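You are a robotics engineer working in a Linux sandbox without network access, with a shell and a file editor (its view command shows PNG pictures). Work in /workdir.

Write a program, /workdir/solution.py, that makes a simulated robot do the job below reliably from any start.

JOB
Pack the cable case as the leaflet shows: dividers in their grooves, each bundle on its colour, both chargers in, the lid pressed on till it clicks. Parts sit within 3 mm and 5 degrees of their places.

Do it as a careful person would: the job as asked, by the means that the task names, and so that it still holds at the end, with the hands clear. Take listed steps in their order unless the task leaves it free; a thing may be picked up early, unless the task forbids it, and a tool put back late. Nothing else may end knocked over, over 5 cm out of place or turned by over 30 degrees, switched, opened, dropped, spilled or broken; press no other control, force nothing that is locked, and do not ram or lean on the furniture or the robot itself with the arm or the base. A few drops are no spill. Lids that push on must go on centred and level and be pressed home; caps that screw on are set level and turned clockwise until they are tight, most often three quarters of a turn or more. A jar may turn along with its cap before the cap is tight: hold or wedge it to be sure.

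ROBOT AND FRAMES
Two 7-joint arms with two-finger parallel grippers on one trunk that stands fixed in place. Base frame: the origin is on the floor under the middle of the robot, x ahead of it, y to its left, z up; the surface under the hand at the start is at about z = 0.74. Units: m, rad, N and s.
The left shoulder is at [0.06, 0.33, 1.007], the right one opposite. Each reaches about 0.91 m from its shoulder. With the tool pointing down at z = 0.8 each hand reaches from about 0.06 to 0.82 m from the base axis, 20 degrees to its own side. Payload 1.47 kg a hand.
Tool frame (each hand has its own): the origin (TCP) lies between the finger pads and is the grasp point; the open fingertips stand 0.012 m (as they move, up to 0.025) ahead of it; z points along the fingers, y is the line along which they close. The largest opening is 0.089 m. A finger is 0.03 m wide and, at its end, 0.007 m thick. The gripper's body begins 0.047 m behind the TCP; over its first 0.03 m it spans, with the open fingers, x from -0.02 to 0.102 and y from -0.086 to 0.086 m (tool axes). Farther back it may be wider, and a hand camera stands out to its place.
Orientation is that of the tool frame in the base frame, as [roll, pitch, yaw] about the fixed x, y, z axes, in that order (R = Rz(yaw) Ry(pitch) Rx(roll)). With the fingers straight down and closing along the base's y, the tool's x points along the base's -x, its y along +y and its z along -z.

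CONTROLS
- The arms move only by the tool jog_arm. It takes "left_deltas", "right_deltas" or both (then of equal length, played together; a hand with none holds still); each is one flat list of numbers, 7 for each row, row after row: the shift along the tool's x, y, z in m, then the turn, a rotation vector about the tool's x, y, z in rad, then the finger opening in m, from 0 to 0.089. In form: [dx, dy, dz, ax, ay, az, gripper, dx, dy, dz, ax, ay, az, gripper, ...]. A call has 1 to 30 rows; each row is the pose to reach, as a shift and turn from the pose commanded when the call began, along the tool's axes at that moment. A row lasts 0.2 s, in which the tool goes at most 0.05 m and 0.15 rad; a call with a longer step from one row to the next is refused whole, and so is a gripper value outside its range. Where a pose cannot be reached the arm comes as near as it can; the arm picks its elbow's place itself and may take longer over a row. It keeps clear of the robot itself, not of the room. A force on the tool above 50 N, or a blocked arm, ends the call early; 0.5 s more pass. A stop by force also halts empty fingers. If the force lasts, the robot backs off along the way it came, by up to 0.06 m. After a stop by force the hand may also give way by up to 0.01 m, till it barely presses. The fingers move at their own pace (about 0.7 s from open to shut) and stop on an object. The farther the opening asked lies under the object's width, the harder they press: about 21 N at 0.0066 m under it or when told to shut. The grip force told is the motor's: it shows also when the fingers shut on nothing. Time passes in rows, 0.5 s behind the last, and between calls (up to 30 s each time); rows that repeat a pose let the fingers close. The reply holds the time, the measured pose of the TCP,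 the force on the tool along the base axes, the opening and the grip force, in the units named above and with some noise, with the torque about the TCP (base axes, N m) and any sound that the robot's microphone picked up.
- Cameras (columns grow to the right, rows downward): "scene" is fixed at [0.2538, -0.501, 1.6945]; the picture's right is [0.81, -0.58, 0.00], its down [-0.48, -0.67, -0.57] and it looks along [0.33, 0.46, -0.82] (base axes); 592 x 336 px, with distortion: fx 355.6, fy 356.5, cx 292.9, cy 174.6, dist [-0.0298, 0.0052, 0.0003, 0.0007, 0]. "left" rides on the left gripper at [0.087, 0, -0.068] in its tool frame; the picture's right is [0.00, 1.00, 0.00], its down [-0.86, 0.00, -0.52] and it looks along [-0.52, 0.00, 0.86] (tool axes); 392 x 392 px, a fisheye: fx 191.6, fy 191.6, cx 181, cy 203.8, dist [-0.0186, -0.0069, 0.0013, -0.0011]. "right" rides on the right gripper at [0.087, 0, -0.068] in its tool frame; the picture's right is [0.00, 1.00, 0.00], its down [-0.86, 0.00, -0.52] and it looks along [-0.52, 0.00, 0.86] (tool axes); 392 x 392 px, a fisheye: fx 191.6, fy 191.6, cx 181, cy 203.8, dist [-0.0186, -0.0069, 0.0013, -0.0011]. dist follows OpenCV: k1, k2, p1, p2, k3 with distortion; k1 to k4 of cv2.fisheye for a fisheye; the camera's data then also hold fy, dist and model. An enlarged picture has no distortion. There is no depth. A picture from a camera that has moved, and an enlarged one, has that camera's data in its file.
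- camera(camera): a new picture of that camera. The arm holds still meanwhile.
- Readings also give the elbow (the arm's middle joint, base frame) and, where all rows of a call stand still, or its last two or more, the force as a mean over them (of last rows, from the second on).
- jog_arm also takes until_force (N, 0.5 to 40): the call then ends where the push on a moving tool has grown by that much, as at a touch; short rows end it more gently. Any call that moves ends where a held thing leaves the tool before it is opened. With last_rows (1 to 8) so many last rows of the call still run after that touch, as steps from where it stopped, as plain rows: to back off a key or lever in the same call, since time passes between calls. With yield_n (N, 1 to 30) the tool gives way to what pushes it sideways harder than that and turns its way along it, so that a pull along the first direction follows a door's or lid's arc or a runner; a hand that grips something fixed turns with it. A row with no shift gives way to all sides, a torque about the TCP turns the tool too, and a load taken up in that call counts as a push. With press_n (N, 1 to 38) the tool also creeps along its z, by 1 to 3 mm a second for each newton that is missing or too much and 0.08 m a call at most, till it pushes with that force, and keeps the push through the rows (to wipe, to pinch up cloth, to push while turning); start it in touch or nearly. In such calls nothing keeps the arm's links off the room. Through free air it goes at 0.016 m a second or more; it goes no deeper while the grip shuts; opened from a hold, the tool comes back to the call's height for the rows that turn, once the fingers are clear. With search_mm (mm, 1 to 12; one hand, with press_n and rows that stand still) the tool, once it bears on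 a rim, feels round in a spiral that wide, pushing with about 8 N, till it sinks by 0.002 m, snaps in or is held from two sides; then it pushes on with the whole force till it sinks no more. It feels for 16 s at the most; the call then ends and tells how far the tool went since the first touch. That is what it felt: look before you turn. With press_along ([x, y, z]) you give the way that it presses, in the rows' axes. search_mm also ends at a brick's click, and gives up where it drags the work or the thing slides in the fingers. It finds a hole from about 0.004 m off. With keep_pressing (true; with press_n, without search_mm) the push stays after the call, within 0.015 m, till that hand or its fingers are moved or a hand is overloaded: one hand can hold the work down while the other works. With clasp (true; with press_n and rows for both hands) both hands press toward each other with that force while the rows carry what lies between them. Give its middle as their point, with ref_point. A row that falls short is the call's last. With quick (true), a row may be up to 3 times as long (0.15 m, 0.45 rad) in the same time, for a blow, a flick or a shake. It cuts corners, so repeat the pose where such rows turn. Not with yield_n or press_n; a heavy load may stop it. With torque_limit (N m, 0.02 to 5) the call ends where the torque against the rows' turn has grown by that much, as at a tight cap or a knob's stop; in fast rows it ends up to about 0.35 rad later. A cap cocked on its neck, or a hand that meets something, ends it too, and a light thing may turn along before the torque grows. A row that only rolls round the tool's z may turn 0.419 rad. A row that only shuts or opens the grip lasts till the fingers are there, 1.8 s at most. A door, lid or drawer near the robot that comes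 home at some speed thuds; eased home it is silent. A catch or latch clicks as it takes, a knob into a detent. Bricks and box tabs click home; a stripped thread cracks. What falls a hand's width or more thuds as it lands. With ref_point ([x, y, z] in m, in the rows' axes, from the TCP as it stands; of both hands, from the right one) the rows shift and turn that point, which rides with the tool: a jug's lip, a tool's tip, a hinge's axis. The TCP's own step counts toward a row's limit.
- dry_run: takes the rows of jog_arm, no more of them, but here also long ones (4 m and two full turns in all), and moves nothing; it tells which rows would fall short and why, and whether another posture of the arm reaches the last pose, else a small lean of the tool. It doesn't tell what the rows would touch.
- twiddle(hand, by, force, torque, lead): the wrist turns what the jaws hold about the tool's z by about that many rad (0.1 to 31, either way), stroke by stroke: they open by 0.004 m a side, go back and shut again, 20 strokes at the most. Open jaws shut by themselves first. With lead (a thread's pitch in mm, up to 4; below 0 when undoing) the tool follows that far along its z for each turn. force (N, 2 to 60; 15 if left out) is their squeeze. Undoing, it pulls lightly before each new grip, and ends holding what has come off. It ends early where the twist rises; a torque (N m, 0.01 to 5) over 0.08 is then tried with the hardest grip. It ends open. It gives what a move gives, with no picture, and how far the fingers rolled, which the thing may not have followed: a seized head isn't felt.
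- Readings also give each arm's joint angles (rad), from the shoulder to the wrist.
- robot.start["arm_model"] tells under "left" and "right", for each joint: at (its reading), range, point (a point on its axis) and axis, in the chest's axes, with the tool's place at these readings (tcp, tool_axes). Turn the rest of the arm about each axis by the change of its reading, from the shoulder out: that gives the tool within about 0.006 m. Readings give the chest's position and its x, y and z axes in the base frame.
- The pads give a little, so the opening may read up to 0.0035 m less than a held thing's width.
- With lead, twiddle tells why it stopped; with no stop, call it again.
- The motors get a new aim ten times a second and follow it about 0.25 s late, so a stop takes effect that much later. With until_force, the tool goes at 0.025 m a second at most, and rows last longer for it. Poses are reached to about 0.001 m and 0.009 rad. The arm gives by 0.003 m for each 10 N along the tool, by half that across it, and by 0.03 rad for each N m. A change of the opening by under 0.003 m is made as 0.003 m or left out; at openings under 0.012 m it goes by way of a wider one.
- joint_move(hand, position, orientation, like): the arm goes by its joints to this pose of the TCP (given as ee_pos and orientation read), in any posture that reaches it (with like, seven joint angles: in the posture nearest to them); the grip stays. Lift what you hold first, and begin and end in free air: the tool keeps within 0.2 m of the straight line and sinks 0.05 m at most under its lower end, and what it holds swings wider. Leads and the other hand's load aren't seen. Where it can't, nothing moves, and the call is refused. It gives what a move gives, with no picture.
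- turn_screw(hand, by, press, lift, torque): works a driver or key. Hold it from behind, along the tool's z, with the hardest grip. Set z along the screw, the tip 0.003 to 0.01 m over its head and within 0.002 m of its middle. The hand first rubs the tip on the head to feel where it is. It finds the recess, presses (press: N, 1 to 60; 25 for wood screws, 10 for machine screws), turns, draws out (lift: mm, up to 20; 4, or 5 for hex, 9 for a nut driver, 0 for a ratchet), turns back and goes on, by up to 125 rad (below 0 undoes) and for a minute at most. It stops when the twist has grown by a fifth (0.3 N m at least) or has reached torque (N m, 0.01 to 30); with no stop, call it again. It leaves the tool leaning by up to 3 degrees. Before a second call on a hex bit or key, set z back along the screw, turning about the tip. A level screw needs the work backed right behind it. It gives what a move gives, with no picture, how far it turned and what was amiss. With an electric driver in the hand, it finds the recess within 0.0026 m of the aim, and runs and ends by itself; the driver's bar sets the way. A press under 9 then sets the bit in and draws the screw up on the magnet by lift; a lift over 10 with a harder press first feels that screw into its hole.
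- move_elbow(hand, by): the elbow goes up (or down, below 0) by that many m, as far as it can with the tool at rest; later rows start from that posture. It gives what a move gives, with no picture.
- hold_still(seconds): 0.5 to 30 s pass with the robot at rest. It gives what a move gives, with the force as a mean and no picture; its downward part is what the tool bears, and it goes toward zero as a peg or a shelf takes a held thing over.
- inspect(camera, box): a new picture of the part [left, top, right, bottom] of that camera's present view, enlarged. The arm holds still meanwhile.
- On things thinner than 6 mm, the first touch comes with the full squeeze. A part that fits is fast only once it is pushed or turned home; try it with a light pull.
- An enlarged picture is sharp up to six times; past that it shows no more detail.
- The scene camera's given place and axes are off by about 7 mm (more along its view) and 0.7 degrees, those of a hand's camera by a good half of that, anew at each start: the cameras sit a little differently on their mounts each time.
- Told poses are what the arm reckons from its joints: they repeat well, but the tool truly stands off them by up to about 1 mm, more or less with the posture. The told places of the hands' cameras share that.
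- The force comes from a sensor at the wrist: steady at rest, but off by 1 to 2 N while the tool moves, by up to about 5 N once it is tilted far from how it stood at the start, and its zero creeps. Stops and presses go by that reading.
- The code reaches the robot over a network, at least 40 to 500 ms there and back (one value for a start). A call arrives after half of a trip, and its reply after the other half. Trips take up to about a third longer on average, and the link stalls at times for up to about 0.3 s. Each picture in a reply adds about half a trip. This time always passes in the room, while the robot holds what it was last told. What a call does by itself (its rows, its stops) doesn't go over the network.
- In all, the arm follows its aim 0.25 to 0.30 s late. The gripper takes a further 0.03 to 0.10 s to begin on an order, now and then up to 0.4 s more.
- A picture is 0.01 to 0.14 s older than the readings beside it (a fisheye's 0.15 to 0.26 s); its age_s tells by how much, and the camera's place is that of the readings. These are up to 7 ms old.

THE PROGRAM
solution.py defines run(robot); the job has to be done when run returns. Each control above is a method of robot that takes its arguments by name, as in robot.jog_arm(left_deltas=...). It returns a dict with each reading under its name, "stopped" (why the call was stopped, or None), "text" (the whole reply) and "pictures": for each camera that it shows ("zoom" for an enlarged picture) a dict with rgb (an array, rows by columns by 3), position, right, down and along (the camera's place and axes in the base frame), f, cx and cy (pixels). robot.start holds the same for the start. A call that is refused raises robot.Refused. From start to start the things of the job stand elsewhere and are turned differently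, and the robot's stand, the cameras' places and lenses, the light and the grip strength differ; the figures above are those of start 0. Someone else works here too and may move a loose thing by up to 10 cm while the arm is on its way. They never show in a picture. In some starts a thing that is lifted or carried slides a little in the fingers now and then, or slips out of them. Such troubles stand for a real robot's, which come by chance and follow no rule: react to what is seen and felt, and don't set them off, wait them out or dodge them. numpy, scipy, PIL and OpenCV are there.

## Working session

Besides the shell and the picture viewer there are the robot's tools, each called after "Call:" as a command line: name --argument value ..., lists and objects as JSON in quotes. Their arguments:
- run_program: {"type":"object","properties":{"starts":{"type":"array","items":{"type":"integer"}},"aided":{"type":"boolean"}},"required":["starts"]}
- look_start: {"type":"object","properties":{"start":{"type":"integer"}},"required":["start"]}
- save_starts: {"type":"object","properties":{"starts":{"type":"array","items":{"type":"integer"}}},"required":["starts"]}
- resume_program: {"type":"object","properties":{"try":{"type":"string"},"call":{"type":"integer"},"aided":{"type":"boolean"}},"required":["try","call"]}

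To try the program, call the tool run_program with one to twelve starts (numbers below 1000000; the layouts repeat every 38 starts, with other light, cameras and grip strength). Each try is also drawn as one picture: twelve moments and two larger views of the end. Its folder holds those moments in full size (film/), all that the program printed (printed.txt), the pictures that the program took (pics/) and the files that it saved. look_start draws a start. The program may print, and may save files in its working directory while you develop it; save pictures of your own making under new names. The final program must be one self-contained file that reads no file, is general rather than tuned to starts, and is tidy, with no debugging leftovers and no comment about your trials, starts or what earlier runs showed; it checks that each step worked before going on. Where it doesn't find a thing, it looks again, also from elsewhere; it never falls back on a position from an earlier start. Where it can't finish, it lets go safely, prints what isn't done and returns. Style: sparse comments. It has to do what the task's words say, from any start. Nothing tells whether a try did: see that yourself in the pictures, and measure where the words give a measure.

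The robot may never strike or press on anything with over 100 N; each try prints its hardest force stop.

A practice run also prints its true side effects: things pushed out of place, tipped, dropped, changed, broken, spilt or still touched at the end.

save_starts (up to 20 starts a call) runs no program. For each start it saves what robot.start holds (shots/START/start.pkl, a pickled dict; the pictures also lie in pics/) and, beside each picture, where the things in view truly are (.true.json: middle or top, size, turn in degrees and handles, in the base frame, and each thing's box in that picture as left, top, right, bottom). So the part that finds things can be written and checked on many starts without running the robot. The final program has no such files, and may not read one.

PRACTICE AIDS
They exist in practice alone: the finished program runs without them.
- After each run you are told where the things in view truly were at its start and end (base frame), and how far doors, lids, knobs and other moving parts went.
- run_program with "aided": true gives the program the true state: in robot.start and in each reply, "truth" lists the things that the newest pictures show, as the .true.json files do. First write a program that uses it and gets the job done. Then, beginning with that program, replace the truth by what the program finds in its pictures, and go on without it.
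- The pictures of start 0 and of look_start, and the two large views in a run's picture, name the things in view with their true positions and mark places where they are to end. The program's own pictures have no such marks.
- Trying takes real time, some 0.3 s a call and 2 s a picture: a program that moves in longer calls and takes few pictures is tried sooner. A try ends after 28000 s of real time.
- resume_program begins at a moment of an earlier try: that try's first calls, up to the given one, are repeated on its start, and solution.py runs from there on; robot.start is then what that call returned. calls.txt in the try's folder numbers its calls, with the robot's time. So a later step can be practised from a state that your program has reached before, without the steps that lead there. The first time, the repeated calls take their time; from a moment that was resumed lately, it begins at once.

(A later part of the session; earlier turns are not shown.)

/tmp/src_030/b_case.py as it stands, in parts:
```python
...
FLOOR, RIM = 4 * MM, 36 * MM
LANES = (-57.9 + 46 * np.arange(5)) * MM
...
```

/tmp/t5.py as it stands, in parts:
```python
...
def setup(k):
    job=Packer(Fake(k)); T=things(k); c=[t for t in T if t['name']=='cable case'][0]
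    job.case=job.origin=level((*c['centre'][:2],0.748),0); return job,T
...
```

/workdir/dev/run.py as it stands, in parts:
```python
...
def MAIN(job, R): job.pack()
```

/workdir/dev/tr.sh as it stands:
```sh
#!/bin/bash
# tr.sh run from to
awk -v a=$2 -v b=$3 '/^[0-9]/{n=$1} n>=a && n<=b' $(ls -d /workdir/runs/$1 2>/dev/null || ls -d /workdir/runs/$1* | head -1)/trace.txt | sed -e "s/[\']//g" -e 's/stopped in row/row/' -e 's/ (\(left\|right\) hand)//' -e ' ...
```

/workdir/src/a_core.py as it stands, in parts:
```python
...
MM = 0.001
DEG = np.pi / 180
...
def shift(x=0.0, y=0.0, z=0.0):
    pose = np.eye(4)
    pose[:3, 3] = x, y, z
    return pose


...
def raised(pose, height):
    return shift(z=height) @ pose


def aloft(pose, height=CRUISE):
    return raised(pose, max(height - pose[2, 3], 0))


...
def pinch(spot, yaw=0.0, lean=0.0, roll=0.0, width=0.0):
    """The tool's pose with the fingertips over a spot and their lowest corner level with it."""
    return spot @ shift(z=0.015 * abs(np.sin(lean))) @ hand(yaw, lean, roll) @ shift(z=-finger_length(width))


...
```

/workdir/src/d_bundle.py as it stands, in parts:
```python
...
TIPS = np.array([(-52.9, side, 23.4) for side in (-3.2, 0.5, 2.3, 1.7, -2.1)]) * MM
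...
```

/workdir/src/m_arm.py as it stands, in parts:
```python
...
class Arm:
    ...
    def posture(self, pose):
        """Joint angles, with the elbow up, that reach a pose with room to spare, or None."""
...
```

Call:
run_program --starts '[11,35,28,3]' --aided true

```text
start 11: the program ran to its end; ended at 915 s after 601 calls; force stops 0; side effects: none; picture: runs/031_start11/film.png
truly, at the start (base frame, m): case divider middle [0.56, -0.34, 0.766], turned -90.0 degrees; case divider middle [0.596, -0.34, 0.766], turned -90.0 degrees; case divider middle [0.632, -0.34, 0.766], turned -90.0 degrees; case divider middle [0.668, -0.34, 0.766], turned -90.0 degrees; cable bundle middle [0.766, 0.221, 0.761], turned 3.0 degrees; cable bundle middle [0.719, 0.333, 0.757], turned -108.0 degrees; cable bundle middle [0.593, 0.291, 0.76], turned -48.0 degrees; cable bundle middle [0.611, 0.175, 0.761], turned -5.0 degrees; cable bundle middle [0.766, 0.152, 0.761], turned 0.0 degrees; travel charger middle [0.741, -0.279, 0.759], turned -133.0 degrees; travel charger middle [0.786, -0.386, 0.759], turned -163.0 degrees; case lid middle [0.768, -0.06, 0.762], turned -90.0 degrees; cable case middle [0.594, -0.06, 0.766], turned -90.0 degrees; orange t-shirt middle [0.587, -0.585, 0.767], its own corners (two of the hem, then the upper outer ends) [[0.578, -0.624, 0.746], [0.596, -0.638, 0.745], [0.678, -0.592, 0.746], [0.508, -0.681, 0.745]], the middle of its top edge [0.538, -0.581, 0.745], 25% lying open; laundry basket middle [0.6, -0.592, 0.76], turned -90.0 degrees; green work board middle [0.678, -0.06, 0.75], turned -90.0 degrees
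truly, at the end (base frame, m): case divider middle [0.603, 0.042, 0.767], turned 179.0 degrees; case divider middle [0.601, -0.096, 0.767], turned 179.0 degrees; case divider middle [0.602, -0.004, 0.767], turned 179.0 degrees; case divider middle [0.602, -0.05, 0.767], turned 179.0 degrees; cable bundle middle [0.603, 0.066, 0.765], turned -2.0 degrees; cable bundle middle [0.602, 0.018, 0.765], turned 0.0 degrees; cable bundle middle [0.601, -0.026, 0.765], turned 1.0 degrees; cable bundle middle [0.6, -0.072, 0.765], turned 0.0 degrees; cable bundle middle [0.6, -0.119, 0.765], turned -3.0 degrees; travel charger middle [0.57, -0.177, 0.763], turned -91.0 degrees; travel charger middle [0.631, -0.178, 0.763], turned 89.0 degrees; case lid middle [0.601, -0.061, 0.791], turned -91.0 degrees; orange t-shirt middle [0.587, -0.585, 0.767], its own corners (two of the hem, then the upper outer ends) [[0.578, -0.624, 0.746], [0.596, -0.638, 0.745], [0.678, -0.592, 0.746], [0.508, -0.681, 0.745]], the middle of its top edge [0.538, -0.581, 0.745], 25% lying open; cable case middle [0.601, -0.061, 0.766], turned -91.0 degrees; laundry basket middle [0.6, -0.592, 0.76], turned -90.0 degrees
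  # 84 stopped in row 7 (right hand): the held thing left the tool; the commanded pose is now the
set_divider: the right arm stopped in row 7 (right hand): the held thing left the tool; the commanded pose is now the measured one
  # at 85
  # slid 513 travel charger [1. 1. 5.] tilt 1 op 0.0361
  # slid 539 case lid [-2. -0.  7.] tilt 0 op 0.0455
fit_lid: it is no longer where it was
  # at 547
probes 1111111111111
12:

start 35: the program ran to its end; ended at 1407 s after 957 calls; force stops 0; side effects: none; picture: runs/031_start35/film.png
truly, at the start (base frame, m): case divider middle [0.51, -0.09, 0.766], turned -90.0 degrees; case divider middle [0.546, -0.09, 0.766], turned -90.0 degrees; case divider middle [0.582, -0.09, 0.766], turned -90.0 degrees; case divider middle [0.618, -0.09, 0.766], turned -90.0 degrees; cable bundle middle [0.716, 0.471, 0.761], turned 3.0 degrees; cable bundle middle [0.654, 0.564, 0.758], turned -38.0 degrees; cable bundle middle [0.519, 0.575, 0.757], turned -149.0 degrees; cable bundle middle [0.563, 0.389, 0.761], turned -6.0 degrees; cable bundle middle [0.716, 0.402, 0.761], turned 0.0 degrees; travel charger middle [0.758, -0.063, 0.759], turned 37.0 degrees; travel charger middle [0.684, -0.145, 0.759], turned 134.0 degrees; case lid middle [0.718, 0.19, 0.762], turned -90.0 degrees; cable case middle [0.545, 0.19, 0.766], turned -90.0 degrees; orange t-shirt middle [0.537, -0.335, 0.767], its own corners (two of the hem, then the upper outer ends) [[0.528, -0.374, 0.746], [0.546, -0.388, 0.745], [0.628, -0.342, 0.746], [0.458, -0.431, 0.745]], the middle of its top edge [0.489, -0.331, 0.745], 25% lying open; laundry basket middle [0.55, -0.342, 0.76], turned -90.0 degrees; green work board middle [0.628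, 0.19, 0.75], turned -90.0 degrees
truly, at the end (base frame, m): case divider middle [0.548, 0.203, 0.767], turned 180.0 degrees; case divider middle [0.548, 0.294, 0.767], turned 180.0 degrees; case divider middle [0.548, 0.248, 0.767], turned 0.0 degrees; case divider middle [0.548, 0.157, 0.767], turned 180.0 degrees; cable bundle middle [0.548, 0.317, 0.765], turned -1.0 degrees; cable bundle middle [0.405, 0.19, 0.753], turned 91.0 degrees; cable bundle middle [0.519, 0.575, 0.757], turned -149.0 degrees; cable bundle middle [0.563, 0.389, 0.761], turned -6.0 degrees; cable bundle middle [0.716, 0.402, 0.761], turned 0.0 degrees; travel charger middle [0.758, -0.063, 0.759], turned 37.0 degrees; travel charger middle [0.684, -0.145, 0.759], turned 134.0 degrees; case lid middle [0.718, 0.19, 0.762], turned -90.0 degrees; cable case middle [0.548, 0.191, 0.766], turned -90.0 degrees; green work board middle [0.628, 0.19, 0.75], turned -90.0 degrees
  # 60 stopped in row 7 (left hand): the held thing left the tool; the commanded pose is now the 
set_divider: the left arm stopped in row 7 (left hand): the held thing left the tool; the commanded pose is now the measured one
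  # at 61
  # 114 stopped in row 6 (left hand): the held thing left the tool; the commanded pose is now the 
set_divider: the left arm stopped in row 6 (left hand): the held thing left the tool; the commanded pose is now the measured one
  # at 115
set_divider: it is no longer where it was
  # at 143
lay_bundle: the case is out of reach
  # at 273
lay_bundle: the case is out of reach
  # at 323
lay_bundle: the case is out of reach
  # at 373
lay_bundle: the case is out of reach
  # at 423
lay_bundle: the right arm fell short
  # at 540
lay_bundle: the right arm fell short
  # at 608
lay_bundle: the right arm fell short
  # at 676
lay_bundle: the right arm fell short
  # at 744
lay_bundle: the right arm fell short
  # at 812
lay_bundle: the right arm fell short
  # at 880
lay_bundle: the right arm fell short
  # at 948
GAVE UP the right arm fell short
probes 11111
5:

start 28: the program ran to its end; ended at 939 s after 765 calls; force stops 0; side effects: none; picture: runs/031_start28/film.png
truly, at the start (base frame, m): case divider middle [0.51, -0.19, 0.766], turned -90.0 degrees; case divider middle [0.546, -0.19, 0.766], turned -90.0 degrees; case divider middle [0.582, -0.19, 0.766], turned -90.0 degrees; case divider middle [0.618, -0.19, 0.766], turned -90.0 degrees; cable bundle middle [0.716, 0.371, 0.761], turned 3.0 degrees; cable bundle middle [0.567, 0.319, 0.761], turned 140.0 degrees; cable bundle middle [0.719, 0.473, 0.757], turned -37.0 degrees; cable bundle middle [0.544, 0.519, 0.752], turned 178.0 degrees; cable bundle middle [0.716, 0.302, 0.761], turned 0.0 degrees; travel charger middle [0.73, -0.143, 0.759], turned 137.0 degrees; travel charger middle [0.766, -0.219, 0.759], turned -118.0 degrees; case lid middle [0.718, 0.09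, 0.762], turned -90.0 degrees; cable case middle [0.545, 0.09, 0.766], turned -90.0 degrees; green work board middle [0.628, 0.09, 0.75], turned -90.0 degrees; orange t-shirt middle [0.537, -0.435, 0.767], its own corners (two of the hem, then the upper outer ends) [[0.528, -0.474, 0.746], [0.546, -0.488, 0.745], [0.628, -0.442, 0.746], [0.458, -0.531, 0.745]], the middle of its top edge [0.488, -0.431, 0.745], 25% lying open; laundry basket middle [0.55, -0.442, 0.76], turned -90.0 degrees
truly, at the end (base frame, m): case divider middle [0.548, 0.195, 0.767], turned 179.0 degrees; case divider middle [0.547, 0.148, 0.767], turned 179.0 degrees; case divider middle [0.547, 0.103, 0.767], turned 179.0 degrees; case divider middle [0.547, 0.057, 0.767], turned 179.0 degrees; cable bundle middle [0.548, 0.218, 0.765], turned -1.0 degrees; cable bundle middle [0.547, 0.172, 0.765], turned 1.0 degrees; cable bundle middle [0.547, 0.125, 0.765], turned 1.0 degrees; cable bundle middle [0.544, 0.519, 0.752], turned 178.0 degrees; cable bundle middle [0.716, 0.302, 0.761], turned 0.0 degrees; travel charger middle [0.73, -0.143, 0.759], turned 137.0 degrees; travel charger middle [0.766, -0.219, 0.759], turned -118.0 degrees; case lid middle [0.718, 0.09, 0.762], turned -90.0 degrees; orange t-shirt middle [0.537, -0.435, 0.767], its own corners (two of the hem, then the upper outer ends) [[0.528, -0.474, 0.746], [0.546, -0.488, 0.745], [0.628, -0.442, 0.746], [0.458, -0.531, 0.745]], the middle of its top edge [0.488, -0.431, 0.745], 25% lying open; laundry basket middle [0.55, -0.442, 0.76], turned -90.0 degrees; cable case middle [0.547, 0.092, 0.766], turned -91.0 degrees; blue flannel middle [0.757, -0.39, 0.762], its own corners [[0.772, -0.42, 0.743], [0.748, -0.505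, 0.752], [0.817, -0.452, 0.743], [0.736, -0.297, 0.745]], 26% lying open
lay_bundle: the blue bundle was not found
  # at 324
lay_bundle: the blue bundle was not found
  # at 396
lay_bundle: the blue bundle was not found
  # at 474
lay_bundle: the blue bundle was not found
  # at 546
lay_bundle: the blue bundle was not found
  # at 618
lay_bundle: the blue bundle was not found
  # at 690
lay_bundle: the blue bundle was not found
  # at 762
GAVE UP the blue bundle was not found
probes 1111111
7:

start 3: the program ran to its end; ended at 750 s after 506 calls; force stops 0; side effects: none; picture: runs/031_start3/film.png
truly, at the start (base frame, m): case divider middle [0.51, -0.34, 0.766], turned -90.0 degrees; case divider middle [0.546, -0.34, 0.766], turned -90.0 degrees; case divider middle [0.582, -0.34, 0.766], turned -90.0 degrees; case divider middle [0.618, -0.34, 0.766], turned -90.0 degrees; cable bundle middle [0.716, 0.221, 0.761], turned 3.0 degrees; cable bundle middle [0.705, 0.29, 0.761], turned -2.0 degrees; cable bundle middle [0.601, 0.319, 0.757], turned 73.0 degrees; cable bundle middle [0.523, 0.162, 0.761], turned 151.0 degrees; cable bundle middle [0.684, 0.152, 0.761], turned -4.0 degrees; travel charger middle [0.668, -0.272, 0.759], turned -103.0 degrees; travel charger middle [0.688, -0.403, 0.759], turned -94.0 degrees; case lid middle [0.718, -0.06, 0.762], turned -90.0 degrees; cable case middle [0.544, -0.06, 0.766], turned -90.0 degrees; green work board middle [0.628, -0.06, 0.75], turned -90.0 degrees
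truly, at the end (base frame, m): case divider middle [0.555, -0.003, 0.767], turned 179.0 degrees; case divider middle [0.556, 0.043, 0.767], turned 179.0 degrees; case divider middle [0.555, -0.049, 0.767], turned 179.0 degrees; case divider middle [0.555, -0.095, 0.767], turned 179.0 degrees; cable bundle middle [0.556, 0.067, 0.765], turned -2.0 degrees; cable bundle middle [0.555, 0.02, 0.765], turned -1.0 degrees; cable bundle middle [0.553, -0.026, 0.764], turned 0.0 degrees; cable bundle middle [0.554, -0.072, 0.765], turned 0.0 degrees; cable bundle middle [0.553, -0.117, 0.765], turned -2.0 degrees; travel charger middle [0.523, -0.175, 0.763], turned -90.0 degrees; travel charger middle [0.585, -0.176, 0.763], turned 90.0 degrees; case lid middle [0.555, -0.06, 0.791], turned -91.0 degrees; orange t-shirt middle [0.537, -0.585, 0.767], its own corners (two of the hem, then the upper outer ends) [[0.528, -0.624, 0.746], [0.546, -0.638, 0.745], [0.628, -0.592, 0.746], [0.458, -0.681, 0.745]], the middle of its top edge [0.488, -0.581, 0.745], 25% lying open; cable case middle [0.555, -0.06, 0.766], turned -91.0 degrees; laundry basket middle [0.55, -0.592, 0.76], turned -90.0 degrees
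fit_lid: the grip read 0.0000 m
  # at 473
probes 3111111111111
12: bun(-3,0,-1,1,t16)!!
```

```bash
cd /workdir && dev/tr.sh 031_start35 225 275; echo ----; dev/tr.sh 031_start35 425 545 | cut -c1-150 | tail -60
```

```text
225 t371.6 travel.swing right [ 73. -290.5 116.2] F[-0.5, -0.3, 0.4] el-0.27,0.0 op0.016 g0.1 
226 t372.9 move.play right [ 72.7 -290.4 84. ] F[-0.2, -0.5, 0.9] el-0.27,0.0 op0.016 g0.0 
228 t374.4 move.play right [ 72.7 -290.6 84.1] F[-0.2, -0.5, 0.9] el-0.27,0.0 op0.016 g0.1 
229 t378.6 take.feel right [ 72.9 -290.8 44. ] F[-0.1, -0.1, 0.8] el-0.26,0.0 op0.016 g0.1 
230 t380.1 take.grip right [ 72.9 -290.8 43.9] F[0.1, -0.1, 0.8] el-0.26,0.0 op0.0027 g24.8 
231 t382.2 move.play right [ 73. -291.3 88.9] F[-0.3, -0.4, 0.7] el-0.27,0.0 op0.0027 g24.7 | divider [ 3.6 -0.1 27.9] yaw -90.0 tilt 0
232 t383.4 move.play right [ 72.8 -291.4 95. ] F[-0.2, -0.5, 0.5] el-0.27,-0.0 op0.0027 g24.9 | divider [ 4.6 -0.9 28.3] yaw -90.0 tilt 0
233 t388.2 glide.play right [ -7.1 -36. 94.7] F[-0.3, -0.6, 0.6] el-0.12,-0.4 op0.0027 g24.5 | divider [ 2.3 -0.2 27.7] yaw -180.0 tilt 4
234 t389.3 move.play right [ -6.9 -35. 94.5] F[-0.2, -0.5, 0.7] el-0.12,-0.4 op0.0027 g25.0 | divider [ 3.1 -0.2 27.6] yaw -180.0 tilt 4
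237 t391.6 move.play right [ -7.5 -35.7 86.1] F[-0.1, -0.6, 0.5] el-0.12,-0.4 op0.0027 g24.9 | divider [ 2. -0.5 28. ] yaw 180.0 tilt 4
238 t394.0 probe.feel right [ -7.7 -34.9 77.5] F[-0.3, -0.5, 0.8] el-0.11,-0.4 op0.0027 g25.3 | divider [ 2.1 -0.7 28.5] yaw 180.0 tilt 4 | probe 1
239 t394.9 set_divider.insert_divider right [ -7.8 -35.1 75.9] F[0.1, -0.5, 0.5] el-0.11,-0.4 op0.0027 g25.2 | divider [ 2.6 0.1 28.2] yaw 180.0 tilt 3
240 t396.7 insert_divider.feel right [ -9.5 -35. 71.5] F[-0.2, -0.7, 0.6] el-0.11,-0.5 op0.0027 g24.8 | divider [ 2.8 -0.8 28.3] yaw 180.0 tilt 0
241 t399.3 insert_divider.feel right [ -9.7 -34.7 48.5] F[0.0, -0.7, 0.6] el-0.11,-0.4 op0.0027 g24.8 | divider [ 2.1 -0.5 28.1] yaw 180.0 tilt 0
242 t401.2 insert_divider.feel right [ -9.6 -34.3 44.9] F[-1.8, -2.7, 5.3] el-0.11,-0.4 op0.0027 g25.1 | divider [ 2.9 -0.1 28.7] yaw 180.0 tilt 0
243 t402.8 release.grip right [ -9.7 -34.4 44.8] F[-0.1, -0.5, 0.7] el-0.11,-0.4 op0.0139 g0.1 | divider [ 3. -0.2 28.6] yaw 180.0 tilt 0
244 t404.7 move.play right [ -9.5 -35.2 88.3] F[-0.4, -0.7, 0.5] el-0.12,-0.5 op0.0139 g0.1 
245 t405.9 move.play right [ -8.9 -34.2 91.4] F[0.0, -0.7, 0.4] el-0.11,-0.5 op0.0 g22.7 
246 t408.6 poke.feel right [ -8.6 -35.5 68.8] F[-0.3, -0.6, 0.7] el-0.11,-0.5 op0.0 g22.7 
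247 t411.4 poke.feel right [ -8.4 -35. 62.8] F[0.2, -0.5, 1.7] el-0.11,-0.5 op0.0 g21.8 row 11: TOUCH 
248 t413.1 move.play right [ -8.2 -35.5 97.4] F[0.1, -0.5, 0.4] el-0.12,-0.5 op0.0 g22.8 | note poke -0.2
249 t414.2 move.play right [ -8.4 -35.1 115.5] F[-0.1, -0.7, 0.4] el-0.12,-0.5 op0.0 g23.1 
250 t416.9 travel.swing right [-215.9 -521.3 230.9] F[0.1, -0.4, 0.5] el-0.33,0.0 op0.0 g23.1 
251 t418.1 move.play right [-215.7 -520.9 230.9] F[-0.1, -0.3, 0.5] el-0.33,0.0 op0.0 g22.9 
252 t420.1 travel.swing left [ 10.3 293.5 185.8] F[-0.2, 0.2, 0.4] el0.35,-0.0 op0.0 g22.3 
253 t421.2 move.play left [ 10.3 293.4 186. ] F[0.0, -0.2, 0.3] el0.35,-0.0 op0.0 g22.8 
255 t423.7 travel.swing left [111.8 227.4 116.7] F[-0.1, -0.2, 0.2] el0.36,0.0 op0.0 g22.8 
256 t425.6 move.play left [112.2 226.2 106.8] F[-0.1, -0.1, 0.3] el0.35,0.0 op0.0 g22.5 
258 t427.1 move.play left [111.9 226.2 117.4] F[0.0, 0.0, 0.4] el0.35,0.0 op0.0 g23.1 
259 t428.3 travel.swing left [ 93.2 313.8 117.1] F[-0.3, 0.1, 0.7] el0.38,-0.0 op0.0 g22.4 
260 t429.4 move.play left [ 92.8 313.5 106. ] F[-0.2, 0.0, 0.2] el0.38,-0.0 op0.0 g23.2 
262 t430.9 move.play left [ 93. 314.5 117.2] F[-0.1, -0.1, 0.2] el0.38,-0.0 op0.0207 g0.0 
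263 t432.4 travel.swing left [115.3 277.3 116.7] F[-0.2, 1.1, 1.6] el0.36,0.0 op0.0207 g0.1 
264 t433.6 move.play left [115.2 276.8 87.1] F[-0.1, 0.5, 1.2] el0.37,0.1 op0.0207 g0.1 
266 t435.0 move.play left [115.1 276.8 87.3] F[-0.1, 0.5, 1.1] el0.37,0.1 op0.0207 g0.0 
267 t439.2 take.feel left [115.3 276.3 47.5] F[-0.2, 0.3, 1.3] el0.38,0.1 op0.0207 g0.2 
268 t440.5 take.grip left [115. 277. 47.1] F[-0.4, 0.4, 1.2] el0.38,0.1 op0.0112 g27.3 
269 t442.6 move.play left [115. 277.2 92.4] F[-0.3, 0.5, 0.9] el0.37,0.1 op0.0112 g28.2 | bundle [28.6 -1.1 56.4] yaw 3.0 tilt 0
270 t443.8 move.play left [115. 277.6 95.7] F[-0.2, 0.6, 1.0] el0.37,0.1 op0.0112 g28.3 | bundle [27.6 -1.7 56.1] yaw 3.0 tilt 0
271 t446.7 glide.play left [-53.4 216.1 96.5] F[-0.3, 0.7, 0.9] el0.33,0.6 op0.0112 g27.8 | bundle [28.1 -1.8 56.2] yaw 0.0 tilt 0
272 t447.8 move.play left [-53. 216.2 96.7] F[0.0, 0.5, 0.9] el0.33,0.6 op0.0112 g27.4 | bundle [27.7 -1.7 56.1] yaw 0.0 tilt 0 | note bundle [-0.01 0.32 4.81]
274 t451.1 glide.play left [115.6 276.4 96. ] F[-0.3, 0.5, 1.1] el0.37,0.1 op0.0112 g28.0 | bundle [28.1 -1.8 55.9] yaw 3.0 tilt 0
275 t452.4 move.play left [115.1 276.3 71.9] F[-0.2, 0.5, 1.0] el0.38,0.1 op0.0112 g28.2 | bundle [28.6 -1.9 56. ] yaw 3.0 tilt 0
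----
474 t714.0 glide.play left [-53.5 125.6 97. ] F[-1.1, 0.8, 0.7] el0.31,0.8 op0.0112 g28.1 | bundle [27.2 -1.5 56.4] yaw -1.0 tilt 2
475 t715.1 move.play left [-52.8 125.5 97. ] F[-0.1, 0.3, 0.5] el0.31,0.8 op0.0112 g28.3 | bundle [27.5 -1.8 56.6] yaw -1.0 tilt 2
477 t717.0 move.play left [-53.1 125.4 86.6] F[-0.3, 0.2, 0.6] el0.32,0.8 op0.0112 g28.1 | bundle [27.4 -1.6 57.2] yaw -1.0 tilt 2
478 t722.0 probe.feel left [-53.5 126. 62.9] F[-0.1, 0.2, 0.5] el0.36,1.0 op0.0112 g28.0 | bundle [27.2 -0.9 56.3] yaw -1.0 tilt 2
479 t723.2 probe.feel left [-53.3 124.8 59.8] F[0.0, 0.3, 0.6] el0.36,1.0 op0.0112 g28.3 | bundle [27.9 -1.4 56.6] yaw -1.0 tilt 2 | probe 1
480 t725.6 lower_bundle.feel left [-52.8 124.8 51.7] F[0.2, 0.5, 1.4] el0.38,1.0 op0.0112 g27.9 | bundle [27.8 -1.2 55.5] yaw -1.0 tilt 1
481 t727.0 release.grip left [-53.3 124.8 51.6] F[0.3, -1.4, 3.3] el0.38,1.1 op0.0145 g1.0 | bundle [27.8 -2.4 56.5] yaw -1.0 tilt 0
482 t729.2 move.play left [-53.2 125.1 67. ] F[-0.1, 0.2, 0.6] el0.35,1.0 op0.0139 g0.1 
483 t730.8 move.play left [-53.5 125.9 96.9] F[0.0, 0.1, 0.9] el0.31,1.0 op0.0299 g0.0 
484 t732.0 move.play left [-53.4 125.7 116.5] F[-0.1, 0.2, 0.6] el0.29,0.9 op0.0 g20.9 
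485 t733.9 travel.swing left [-95.2 129.8 116.7] F[-0.1, -0.3, -0.1] el0.33,-0.0 op0.0 g21.9 
486 t735.2 move.play left [-95.5 129.4 81.2] F[0.2, -0.2, 0.0] el0.33,-0.0 op0.0 g21.7 | note lane 4 [0.01 0.02 0. ]
488 t736.9 move.play left [-95.7 129.1 116.7] F[0.1, -0.1, -0.1] el0.33,-0.0 op0.0 g21.2 
489 t739.3 travel.swing left [ 8.9 291.2 185.4] F[0.0, -0.1, -0.1] el0.35,-0.2 op0.0 g21.7 
490 t741.2 move.play left [ 9.4 292.1 185.4] F[0.0, 0.0, -0.2] el0.35,-0.2 op0.0 g21.8 
492 t742.8 travel.swing left [ 59.3 307. 116.8] F[0.0, 0.7, 0.9] el0.37,-0.0 op0.0 g22.0 
493 t743.9 move.play left [ 58.1 306.6 106.5] F[0.1, -0.1, 0.2] el0.37,-0.0 op0.0 g21.4 
495 t745.4 move.play left [ 58.2 306.8 116.6] F[0.3, -0.1, -0.2] el0.37,-0.0 op0.0 g21.6 
496 t746.8 travel.swing left [ 25.9 390.6 116.4] F[0.2, -0.4, -0.3] el0.39,-0.0 op0.0 g21.4 
497 t747.9 move.play left [ 25.6 390.1 106.4] F[0.0, 0.0, 0.0] el0.39,-0.0 op0.0 g21.8 
499 t749.5 move.play left [ 25.4 390.4 116.6] F[0.1, -0.1, -0.1] el0.39,-0.0 op0.0 g21.6 
500 t751.6 travel.swing left [-214.5 25.9 185.6] F[0.5, -0.4, -0.2] el0.39,0.0 op0.0 g21.5 
501 t752.8 move.play left [-214.5 25.8 185.6] F[0.2, -0.3, 0.1] el0.39,0.0 op0.0 g20.9 
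503 t755.8 travel.swing left [106.4 372.6 116.8] F[0.2, -0.4, -0.2] el0.42,0.0 op0.0 g21.6 
504 t757.2 move.play left [106.6 372.1 70. ] F[0.2, -0.3, -0.2] el0.42,0.0 op0.0381 g0.0 
506 t758.6 move.play left [106.6 372.1 70.4] F[0.3, -0.3, -0.1] el0.42,0.0 op0.0381 g0.0 
507 t762.7 take.feel left [106.5 371.6 30.5] F[0.2, 0.1, -0.4] el0.43,0.0 op0.0381 g0.1 
508 t763.9 take.grip left [106.4 371.5 30.5] F[0.2, -0.1, 0.1] el0.43,0.0 op0.0236 g28.1 
509 t766.0 move.play left [107. 372.5 75.8] F[0.3, -0.2, -0.6] el0.42,0.0 op0.0236 g28.0 | bundle [-5.6 1.5 19.5] yaw -40.0 tilt 16
510 t767.4 move.play left [106.8 371.9 95.4] F[0.3, -0.2, -0.6] el0.42,0.0 op0.0236 g27.8 | bundle [-6.7 1.5 19.9] yaw -40.0 tilt 16
511 t772.3 glide.play left [-101. 77.1 95.5] F[0.1, -0.3, -0.7] el0.33,-0.1 op0.0236 g28.3 | bundle [-6.7 1.1 19.6] yaw 63.0 tilt 14
512 t774.6 glide.play left [-153.7 3. 95.6] F[0.2, -0.3, -0.7] el0.32,0.1 op0.0236 g27.7 | bundle [-6. 0.5 19.9] yaw 89.0 tilt 14
513 t776.4 move.play left [-153.3 3. 49. ] F[0.1, -0.4, -0.6] el0.31,0.1 op0.0236 g27.9 | bundle [-6. 1.1 20.3] yaw 89.0 tilt 14
514 t780.6 put_down.feel left [-152.6 2.5 26.1] F[0.1, -0.5, 0.1] el0.31,0.1 op0.0236 g28.0 row 18: TOUCH | bundle [-5.6 0.4 19.4] yaw 89.0 tilt 14
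515 t781.8 release.grip left [-152.7 2.5 26.1] F[0.4, -0.5, -0.5] el0.31,0.1 op0.0381 g0.0 | bundle [-6.5 4.5 21.4] yaw 90.0 tilt 0
516 t783.7 move.play left [-152.6 2.5 76.2] F[0.0, -0.5, -0.6] el0.32,0.1 op0.0381 g0.1 
517 t785.0 move.play left [-153.7 2.6 116.6] F[0.1, -0.5, -0.6] el0.33,0.1 op0.0 g21.7 
518 t788.0 travel.swing left [-232.9 -15.9 116.2] F[0.4, -0.7, -0.2] el0.39,0.0 op0.0 g21.4 
519 t789.2 move.play left [-233.4 -15.4 96. ] F[0.1, -0.2, 0.1] el0.38,0.0 op0.0 g21.3 
521 t790.7 move.play left [-233.5 -15.2 117.2] F[0.1, -0.2, 0.0] el0.39,0.0 op0.0 g22.1 
522 t792.1 travel.swing left [-198.7 67.3 116.8] F[0.2, -0.3, 0.2] el0.36,-0.0 op0.0 g21.5 
523 t793.3 move.play left [-198.5 67.7 95.9] F[0.1, -0.1, 0.0] el0.35,-0.0 op0.0 g21.5 
525 t794.8 move.play left [-198.8 67.7 116.3] F[0.2, -0.1, 0.0] el0.36,-0.0 op0.0 g21.7 
526 t796.4 travel.swing left [-218.7 137.5 231.6] F[0.3, -0.4, -0.5] el0.33,-0.0 op0.0 g21.4 
527 t797.6 move.play left [-218.6 137.4 231.7] F[0.2, -0.5, -0.6] el0.33,-0.0 op0.0 g21.6 
528 t800.2 travel.swing right [-150.1 -58.8 115.8] F[0.3, -1.3, 1.0] el-0.23,0.1 op0.0 g22.7 
529 t801.5 move.play right [-149.7 -59.1 76.8] F[0.4, -1.1, 0.9] el-0.22,0.1 op0.0207 g0.0 
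531 t803.0 move.play right [-148.4 -58.6 76.5] F[0.4, -1.1, 0.8] el-0.21,0.1 op0.0207 g0.1 
532 t807.1 take.feel right [-148.4 -59. 36.4] F[0.3, -1.2, 1.0] el-0.20,0.2 op0.0207 g0.1 
533 t808.3 take.grip right [-148.4 -59.1 36.4] F[0.4, -1.3, 1.1] el-0.20,0.2 op0.0112 g26.9 
534 t810.4 move.play right [-148.7 -59.5 81.1] F[0.3, -1.4, 0.7] el-0.22,0.1 op0.0112 g28.2 | bundle [25.7 0.2 60.1] yaw 90.0 tilt 4
535 t811.5 move.play right [-148.1 -58.9 94.7] F[0.4, -1.3, 0.4] el-0.22,0.1 op0.0112 g27.8 | bundle [25.7 0.5 60.8] yaw 90.0 tilt 4
536 t816.3 glide.play right [-52.8 -11. 96.9] F[0.3, -1.4, 0.4] el-0.07,-1.1 op0.0112 g27.5 | bundle [22.5 1.3 61.7] yaw 0.0 tilt 11
537 t817.4 move.play right [-53. -11. 96.8] F[0.3, -1.4, 0.5] el-0.06,-1.1 op0.0112 g28.0 | bundle [22.8 1.4 61.7] yaw 0.0 tilt 11 | note bundle [-0.1
539 t819.2 glide.play right [-53.1 50. 96.7] F[0.3, -1.5, 1.2] el-0.05,-1.0 op0.0112 g28.1 | bundle [22.6 1.7 61.5] yaw 0.0 tilt 11
541 t825.7 glide.play right [-148.5 -59.3 95.1] F[0.2, -1.1, 0.7] el-0.22,0.1 op0.0112 g27.1 | bundle [22.6 1.2 62.7] yaw 90.0 tilt 8
542 t827.2 move.play right [-148.5 -59.4 61.5] F[0.2, -1.1, 0.9] el-0.21,0.1 op0.0112 g27.6 | bundle [23. 0.1 62.3] yaw 90.0 tilt 8
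543 t831.9 put_down.feel right [-148.3 -59.3 36.6] F[0.3, -1.3, 1.5] el-0.20,0.2 op0.0112 g27.8 row 20: TOUCH | bundle [28.3 1. 57.6] yaw 90.0 tilt 0
544 t833.0 release.grip right [-148.3 -59.4 36.5] F[0.3, -1.3, 0.9] el-0.20,0.2 op0.0213 g0.0 | bundle [28.5 1. 57.5] yaw 90.0 tilt 0
545 t835.0 move.play right [-148.2 -59.5 86.3] F[0.1, -1.4, 0.9] el-0.22,0.1 op0.0213 g0.1 
```

View /workdir/runs/031_start35/film.png

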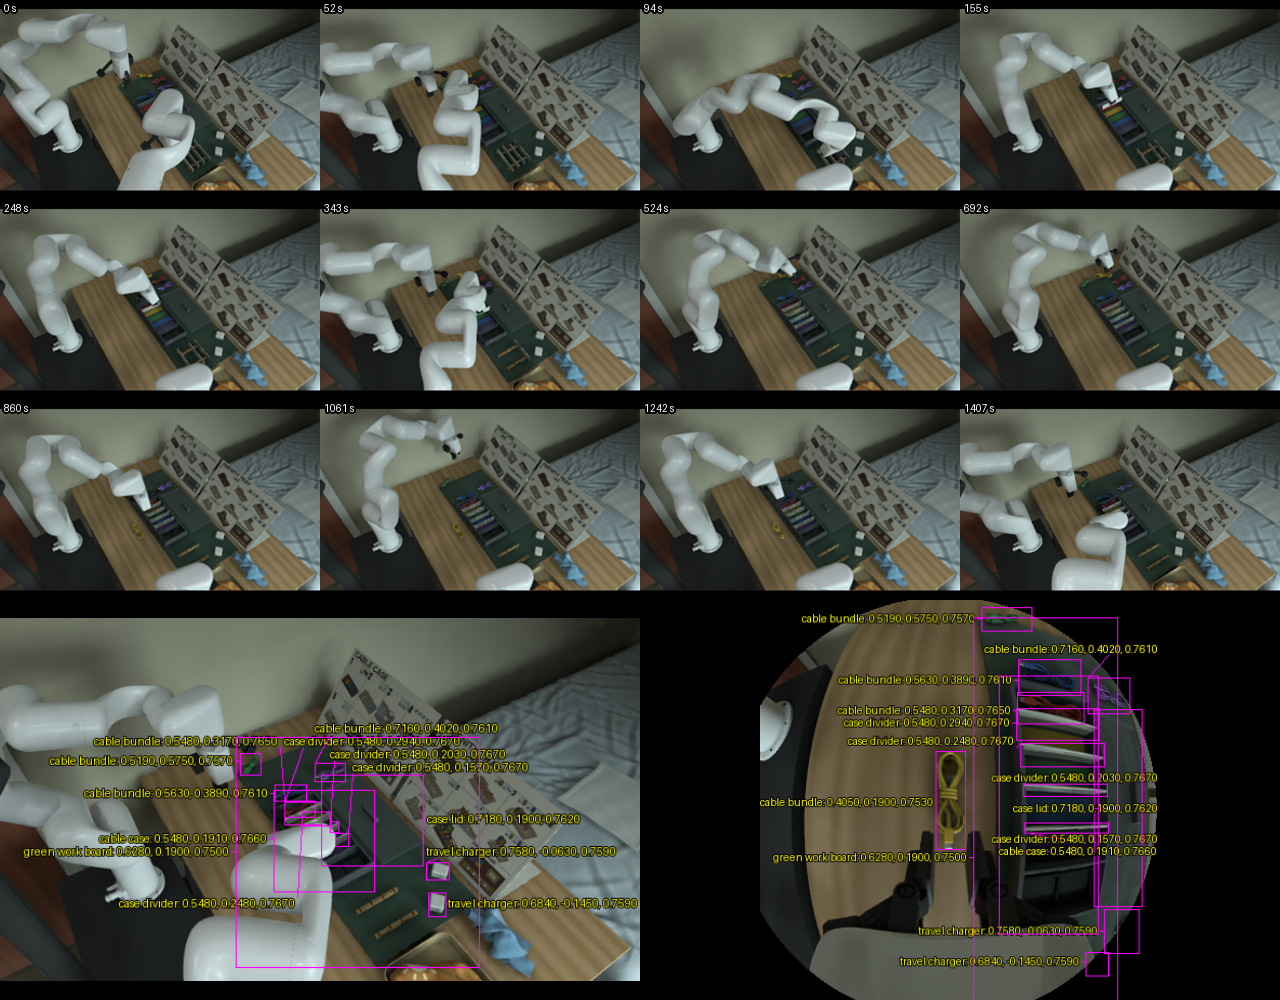

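```bash
cd /workdir && cat /tmp/t5.py | head -40; cat > /tmp/t20.py <<'E'
exec(open('/tmp/t5.py').read().split('#MAIN')[0].split('\nfor k in')[0])
job=setup(35)
L,R=job.arms
print(L.limits.T)
for colour in range(5):
  for lean in (30,25,20,35):
    tip=TIPS[colour]; l=lean*DEG
    corner = tip[0] - 0.7 * MM + 0.02 * (l - 30 * DEG)
    hold = pinch(shift(corner + 0.015 * np.cos(l), 0.85 * tip[1], tip[2] - 5.9 * MM), 0, l)
    p=job.case@shift(0,LANES[colour],FLOOR)@hold
    lim=L.limits.copy(); 
    print(colour,lean,[ (None if (a:=L.posture(q)) is None else a.round(2)) for q in (p,raised(p,0.046),aloft(p))])
E
python3 /tmp/t20.py 2>&1 | tail -30
```

```text
exec(open('/workdir/dev/load.py').read())
class Fake:
    Refused=KeyError
    def __init__(s,k): s.start=pickle.load(open(f'/workdir/shots/{k}/start.pkl','rb'))
def setup(k):
    job=Packer(Fake(k)); T=things(k); c=[t for t in T if t['name']=='cable case'][0]
    job.case=job.origin=level((*c['centre'][:2],0.748),0); return job,T
if __name__=='__main__':
  for k in range(38):
    job,T=setup(k); out=[]
    for x,y in LOOKOUTS:
        p=apply(job.origin,(x,y,0)); arm=job.nearest(p)[0]
        out.append(next((str(l//10) for l in (11,21,31,41,51,1) if arm.reaches(arm.vantage(p,0.27,l*DEG))),'-'))
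    o=[]
    for t in T:
        if t['name']=='cable bundle':
            P=true_pose(t); G=[]
            for lean in np.array([30, 25, 35, 20, 40]) * DEG:
                hold = pinch(shift(-0.0537 + 0.015 * np.cos(lean), 0, 0.0175), 0, lean); G.append(Grasp(P,hold,hold,shift(0,LANES[2],FLOOR)))
            g=job.plan(G); o.append(g.arm.side[0] if g else 'A')
    print(k,job.case[:2,3],''.join(out),''.join(o),[a.posture(a.home) is not None for a in job.arms],end=' | ' if k%2==0 else '\n')
0 [ 0.54 -0.01] 11111111 AAAAA [True, True] | 1 [0.55 0.04] 11111111 AAAAA [True, True]
2 [ 0.54 -0.01] 11111111 AAAAA [True, True] | 3 [ 0.54 -0.06] 11111111 AAAAA [True, True]
4 [0.55 0.04] 11111111 AAAAA [True, True] | 5 [ 0.54 -0.01] 11111111 AAAAA [True, True]
6 [0.59 0.04] 11111111 AAAAA [True, True] | 7 [0.55 0.04] 11111111 AAAAA [True, True]
8 [0.59 0.04] 11111111 AAAAA [True, True] | 9 [ 0.54 -0.01] 11111111 AAAAA [True, True]
10 [0.59 0.04] 11111111 AAAAA [True, True] | 11 [ 0.59 -0.06] 11111111 AAAAA [True, True]
12 [0.55 0.09] 11111111 AAAAA [True, True] | 13 [ 0.54 -0.01] 11111111 AAAAA [True, True]
14 [0.55 0.09] 11111111 AAAAA [True, True] | 15 [ 0.54 -0.06] 11111111 AAAAA [True, True]
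16 [0.59 0.09] 11111111 AAAAA [True, True] | 17 [ 0.54 -0.01] 11111111 AAAAA [True, True]
18 [ 0.59 -0.06] 11111111 AAAAA [True, True] | 19 [0.55 0.04] 11111111 AAAAA [True, True]
20 [0.55 0.09] 11111111 AAAAA [True, True] | 21 [ 0.59 -0.06] 11111111 AAAAA [True, True]
22 [ 0.54 -0.01] 11111111 AAAAA [True, True] | 23 [0.55 0.09] 11111111 AAAAA [True, True]
24 [0.59 0.04] 11111111 AAAAA [True, True] | 25 [ 0.54 -0.01] 11111111 AAAAA [True, True]
26 [0.55 0.04] 11111111 AAAAA [True, True] | 27 [ 0.59 -0.01] 11111111 AAAAA [True, True]
28 [0.55 0.09] 11111111 AAAAA [True, True] | 29 [ 0.54 -0.01] 11111111 AAAAA [True, True]
30 [ 0.59 -0.06] 11111111 AAAAA [True, True] | 31 [ 0.55 -0.06] 11111111 AAAAA [True, True]
32 [ 0.54 -0.06] 11111111 AAAAA [True, True] | 33 [ 0.59 -0.06] 11111111 AAAAA [True, True]
34 [0.55 0.09] 11111111 AAAAA [True, True] | 35 [0.55 0.19] 11111111 AAAAA [True, True]
36 [0.55 0.04] 11111111 AAAAA [True, True] | 37 [ 0.59 -0.01] 11111111 AAAAA [True, True]
Traceback (most recent call last):
  File "/tmp/t20.py", line 3, in <module>
    L,R=job.arms
        ^^^^^^^^
AttributeError: 'tuple' object has no attribute 'arms'
```

```bash
cd /workdir && sed -i '/^if __name__/,$d' /tmp/t5.py && cat > /tmp/t20.py <<'E'
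exec(open('/tmp/t5.py').read())
import inspect as I
job,T=setup(35)
L,R=job.arms
print(L.limits.T, L.model_points.round(3))
L.limits[:,0]-=1; L.limits[:,1]+=1
src=open('/workdir/src/m_arm.py').read()
for colour in (2,3,4):
  for lean in (30,20):
    tip=TIPS[colour]; l=lean*DEG
    corner = tip[0] - 0.7 * MM + 0.02 * (l - 30 * DEG)
    hold = pinch(shift(corner + 0.015 * np.cos(l), 0.85 * tip[1], tip[2] - 5.9 * MM), 0, l)
    p=job.case@shift(0,LANES[colour],FLOOR)@hold
    print(colour,lean,[ (None if (a:=L.posture(q)) is None else a.round(2)) for q in (p,raised(p,0.046),aloft(p))])
E
python3 /tmp/t20.py 2>&1 | tail -30; dev/tr.sh 031_start35 538 540; grep -n "^540 \|^539 " -A2 runs/031_start35/trace.txt | cut -c1-250; sed -n '538,541p' runs/031_start35/calls.txt | cut -c1-300
```

```text
[[-3.05 -2.02 -3.05 -0.05 -3.05 -1.66 -3.05]
 [ 3.05  2.06  3.05  3.16  3.05  3.11  3.05]] [[ 0.06  0.33  1.01]
 [ 0.06  0.33  1.01]
 [-0.02  0.49  1.24]
 [ 0.02  0.47  1.26]
 [ 0.32  0.3   1.35]
 [ 0.32  0.3   1.35]
 [ 0.38  0.26  1.25]]
2 30 [array([ 0.1 ,  0.16,  0.  ,  2.47, -1.85,  0.05,  1.94]), array([ 0.11, -0.01,  0.  ,  2.61, -1.19,  0.06,  1.28]), array([ 0.14, -0.09,  0.  ,  2.66, -0.9 ,  0.09,  1.02])]
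2 20 [array([ 0.17,  0.13,  0.  ,  2.59, -0.61,  0.1 ,  0.77]), array([ 0.22, -0.02,  0.  ,  2.6 , -0.33,  0.24,  0.53]), array([ 0.24, -0.08,  0.  ,  2.59, -0.27,  0.31,  0.48])]
3 30 [array([ 0.31,  0.16,  0.  ,  2.74,  0.55, -0.29, -0.26]), array([-0.03, -0.03,  0.  ,  2.66, -1.15, -0.02,  1.12]), array([ 0.03, -0.12,  0.  ,  2.72, -0.71,  0.02,  0.73])]
3 20 [array([ 0.07,  0.11,  0.  ,  2.64, -0.45,  0.06,  0.52]), array([ 0.12, -0.05,  0.  ,  2.64, -0.2 ,  0.21,  0.32]), array([ 0.13, -0.11,  0.  ,  2.63, -0.16,  0.28,  0.28])]
4 30 [array([ 0.08,  0.13,  0.  ,  2.78,  0.14, -0.3 , -0.06]), array([-0.13, -0.04,  0.  ,  2.73, -0.82, -0.09,  0.7 ]), array([-0.01, -0.14,  0.  ,  2.78, -0.25, -0.02,  0.24])]
4 20 [array([ 0.01,  0.09,  0.  ,  2.67, -0.15,  0.03,  0.16]), array([ 0.03, -0.06,  0.  ,  2.66, -0.06,  0.2 ,  0.09]), array([ 0.04, -0.12,  0.  ,  2.64, -0.05,  0.27,  0.08])]

539 t819.2 glide.play right [-53.1 50. 96.7] F[0.3, -1.5, 1.2] el-0.05,-1.0 op0.0112 g28.1 | bundle [22.6 1.7 61.5] yaw 0.0 tilt 11
552:539 t819.2 ['carry', 'glide', 'play'] right [-53.1  50.   96.7] F[0.3, -1.5, 1.2] el-0.05,-1.0 op0.0112 g28.1  
553-      cable bundle in tool [22.6  1.7 61.5] yaw 0.0 tilt 11
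554-541 t825.7 ['carry', 'glide', 'play'] right [-148.5  -59.3   95.1] F[0.2, -1.1, 0.7] el-0.22,0.1 op0.0112 g27.1  
538 817.6 s inspect
539 819.2 s jog_arm
540 820.9 s hold_still
541 825.7 s jog_arm
```

```bash
cd /workdir && grep -n "note" runs/031_start3/trace.txt | awk '{$1="";printf "%s;",$0}'; echo; dev/tr.sh 031_start3 462 480 | cut -c1-170; dev/tr.sh 031_start11 533 556 | cut -c1-170
```

```text
 note poke -0.2; note poke -0.5; note poke -0.3; note poke -0.1; note bundle [-0.01 -0.16 -0.97]; note lane 4 [-0.23 0.33 -0. ]; note bundle [-0.01 0.28 4.71]; note lane 3 [ 0.24 -0.19 -0. ]; note bundle [-0.08 0.03 -0.93]; note lane 2 [-0.24 -0.98 0. ]; note bundle [-0.04 -0.08 -0.99]; note lane 1 [-0.05 -0.36 0. ]; note bundle [-0.03 0.33 6.51]; note lane 0 [-0.02 0.91 0. ]; note poke -0.0; note poke 0.4;

462 t687.1 move.play right [ 39.3 -115.8 87.1] F[-0.7, 0.5, 0.0] el-0.35,0.7 op0.0 g20.7 | note poke 0.4
463 t688.3 move.play right [ 39.7 -115.9 117.5] F[-0.6, 0.3, 0.0] el-0.35,0.7 op0.0 g19.8 
464 t692.0 travel.swing right [ 82.6 -29.8 180.5] F[-0.4, 0.4, 0.4] el-0.27,0.0 op0.0 g19.8 
465 t693.0 move.play right [ 82.4 -29.3 180.4] F[-0.6, 0.4, 0.4] el-0.27,0.0 op0.0 g19.8 
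467 t695.5 travel.swing right [170.8 -5.5 117.6] F[-0.7, 0.6, -0.3] el-0.24,0.0 op0.0 g19.9 
468 t696.7 move.play right [170. -5.6 80.1] F[-0.8, 0.5, 0.3] el-0.24,0.0 op0.034 g0.0 
470 t697.9 move.play right [170.8 -6.4 79.9] F[-0.9, 0.5, 0.4] el-0.24,0.0 op0.034 g0.0 
471 t701.7 take.feel right [170.9 -6.6 40.4] F[-0.6, 0.6, 0.4] el-0.24,0.1 op0.034 g0.1 
472 t702.9 take.grip right [170.8 -6.7 40.2] F[-0.7, 0.6, 0.2] el-0.24,0.1 op0.0 g21.5 
473 t704.3 take.grip right [170.8 -6.7 40.2] F[-0.7, 0.6, 0.3] el-0.24,0.1 op0.034 g0.1 
474 t705.3 move.play left [-219. 386.7 232.3] F[-0.3, 0.2, 0.0] el0.33,-0.0 op0.03 g0.0 
475 t708.3 move.play right [170.7 -6.8 117.5] F[-0.5, 0.6, 0.2] el-0.25,0.1 op0.034 g0.0 
476 t710.6 travel.swing right [-64.9 -36.4 180. ] F[-0.6, 0.4, 0.3] el-0.31,0.0 op0.034 g0.0 
477 t711.8 move.play right [-64.9 -36.3 180.3] F[-0.7, 0.4, 0.2] el-0.31,0.0 op0.0 g21.3 
479 t714.5 travel.swing right [147.3 -66.9 117.6] F[-0.7, 0.7, 0.2] el-0.27,0.0 op0.0 g20.9 
480 t715.6 move.play right [146.6 -66.8 80.5] F[-0.6, 0.8, 0.1] el-0.27,0.0 op0.034 g0.1 

533 t813.5 take.grip right [165.1 -2.6 41.2] F[1.8, 0.2, 2.6] el-0.24,0.0 op0.0176 g27.7 
534 t815.5 move.play right [159.2 -2.8 83.8] F[0.1, -0.1, -2.3] el-0.24,0.0 op0.0165 g27.7 | lid [ 0.1 -0.5 27.2] yaw -90.0 tilt 5
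535 t816.5 move.play right [159.9 -3.7 95.9] F[0.2, -0.1, -2.1] el-0.24,0.0 op0.0165 g27.9 | lid [ 0. -0.2 27.3] yaw -90.0 tilt 5
536 t818.5 glide.play right [ 159.4 -113.3 96.4] F[0.1, 0.0, -2.0] el-0.29,0.1 op0.0165 g27.4 | lid [-0.5 -0.3 27.8] yaw -90.0 tilt 6
537 t820.0 move.play right [ 159.4 -113.2 65.6] F[0.3, 0.1, -2.1] el-0.29,0.0 op0.0165 g27.7 | lid [-0.4 -0.2 27. ] yaw -90.0 tilt 6
538 t823.6 put_down.feel right [ 159. -113.2 48.4] F[0.0, -0.3, -1.4] el-0.29,0.0 op0.0165 g28.1 row 15: TOUCH | lid [-0.5 -0.8 27.7] yaw -90.0 tilt 5
539 t824.8 release.grip right [ 159.1 -113.1 48.5] F[0.1, 0.1, -0.2] el-0.29,0.0 op0.0455 g0.1 | lid [-1.9 -0.8 34.7] yaw -90.0 tilt 0
540 t826.6 move.play right [ 152.6 -113.4 98. ] F[0.2, -0.2, -0.6] el-0.29,0.0 op0.0455 g0.0 
541 t827.6 move.play right [ 152.3 -113.1 117.3] F[0.1, -0.1, 0.0] el-0.29,0.0 op0.0 g22.4 
542 t830.1 travel.swing right [ 86. -21.3 183.7] F[0.2, 0.1, -0.4] el-0.25,-0.0 op0.0 g21.7 
543 t831.1 move.play right [ 86.1 -21.1 183.4] F[0.2, -0.1, -0.3] el-0.25,0.0 op0.0 g21.9 
545 t833.8 travel.swing right [ 162.9 -112.7 117.7] F[0.2, 0.1, -0.2] el-0.29,0.1 op0.0 g22.0 
546 t835.1 move.play right [ 162.8 -112.4 79.9] F[0.3, 0.1, -0.2] el-0.29,0.1 op0.0341 g0.1 
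548 t836.2 move.play left [-273.4 386.6 232.4] F[-0.5, 0.6, -0.7] el0.33,-0.0 op0.0299 g0.0 
549 t838.2 move.play right [ 163.2 -112.6 117. ] F[0.1, 0.0, -0.4] el-0.29,0.1 op0.0341 g0.1 
550 t840.7 travel.swing right [-62.5 -28. 183.2] F[0.2, 0.0, -0.2] el-0.29,-0.0 op0.0341 g0.0 
551 t842.5 move.play right [-62.3 -28. 183. ] F[0.3, -0.1, -0.3] el-0.29,-0.0 op0.0 g22.6 
553 t844.3 travel.swing right [ 85.2 -21.3 183.4] F[0.2, -0.2, -0.4] el-0.25,0.0 op0.0 g22.5 
554 t845.3 move.play right [ 85.4 -21.4 183.7] F[0.2, -0.1, -0.1] el-0.25,0.0 op0.0 g22.8 
556 t846.7 travel.swing right [ 83.9 -223.2 183.3] F[0.5, 0.0, -0.1] el-0.32,0.0 op0.0 g22.7 
```

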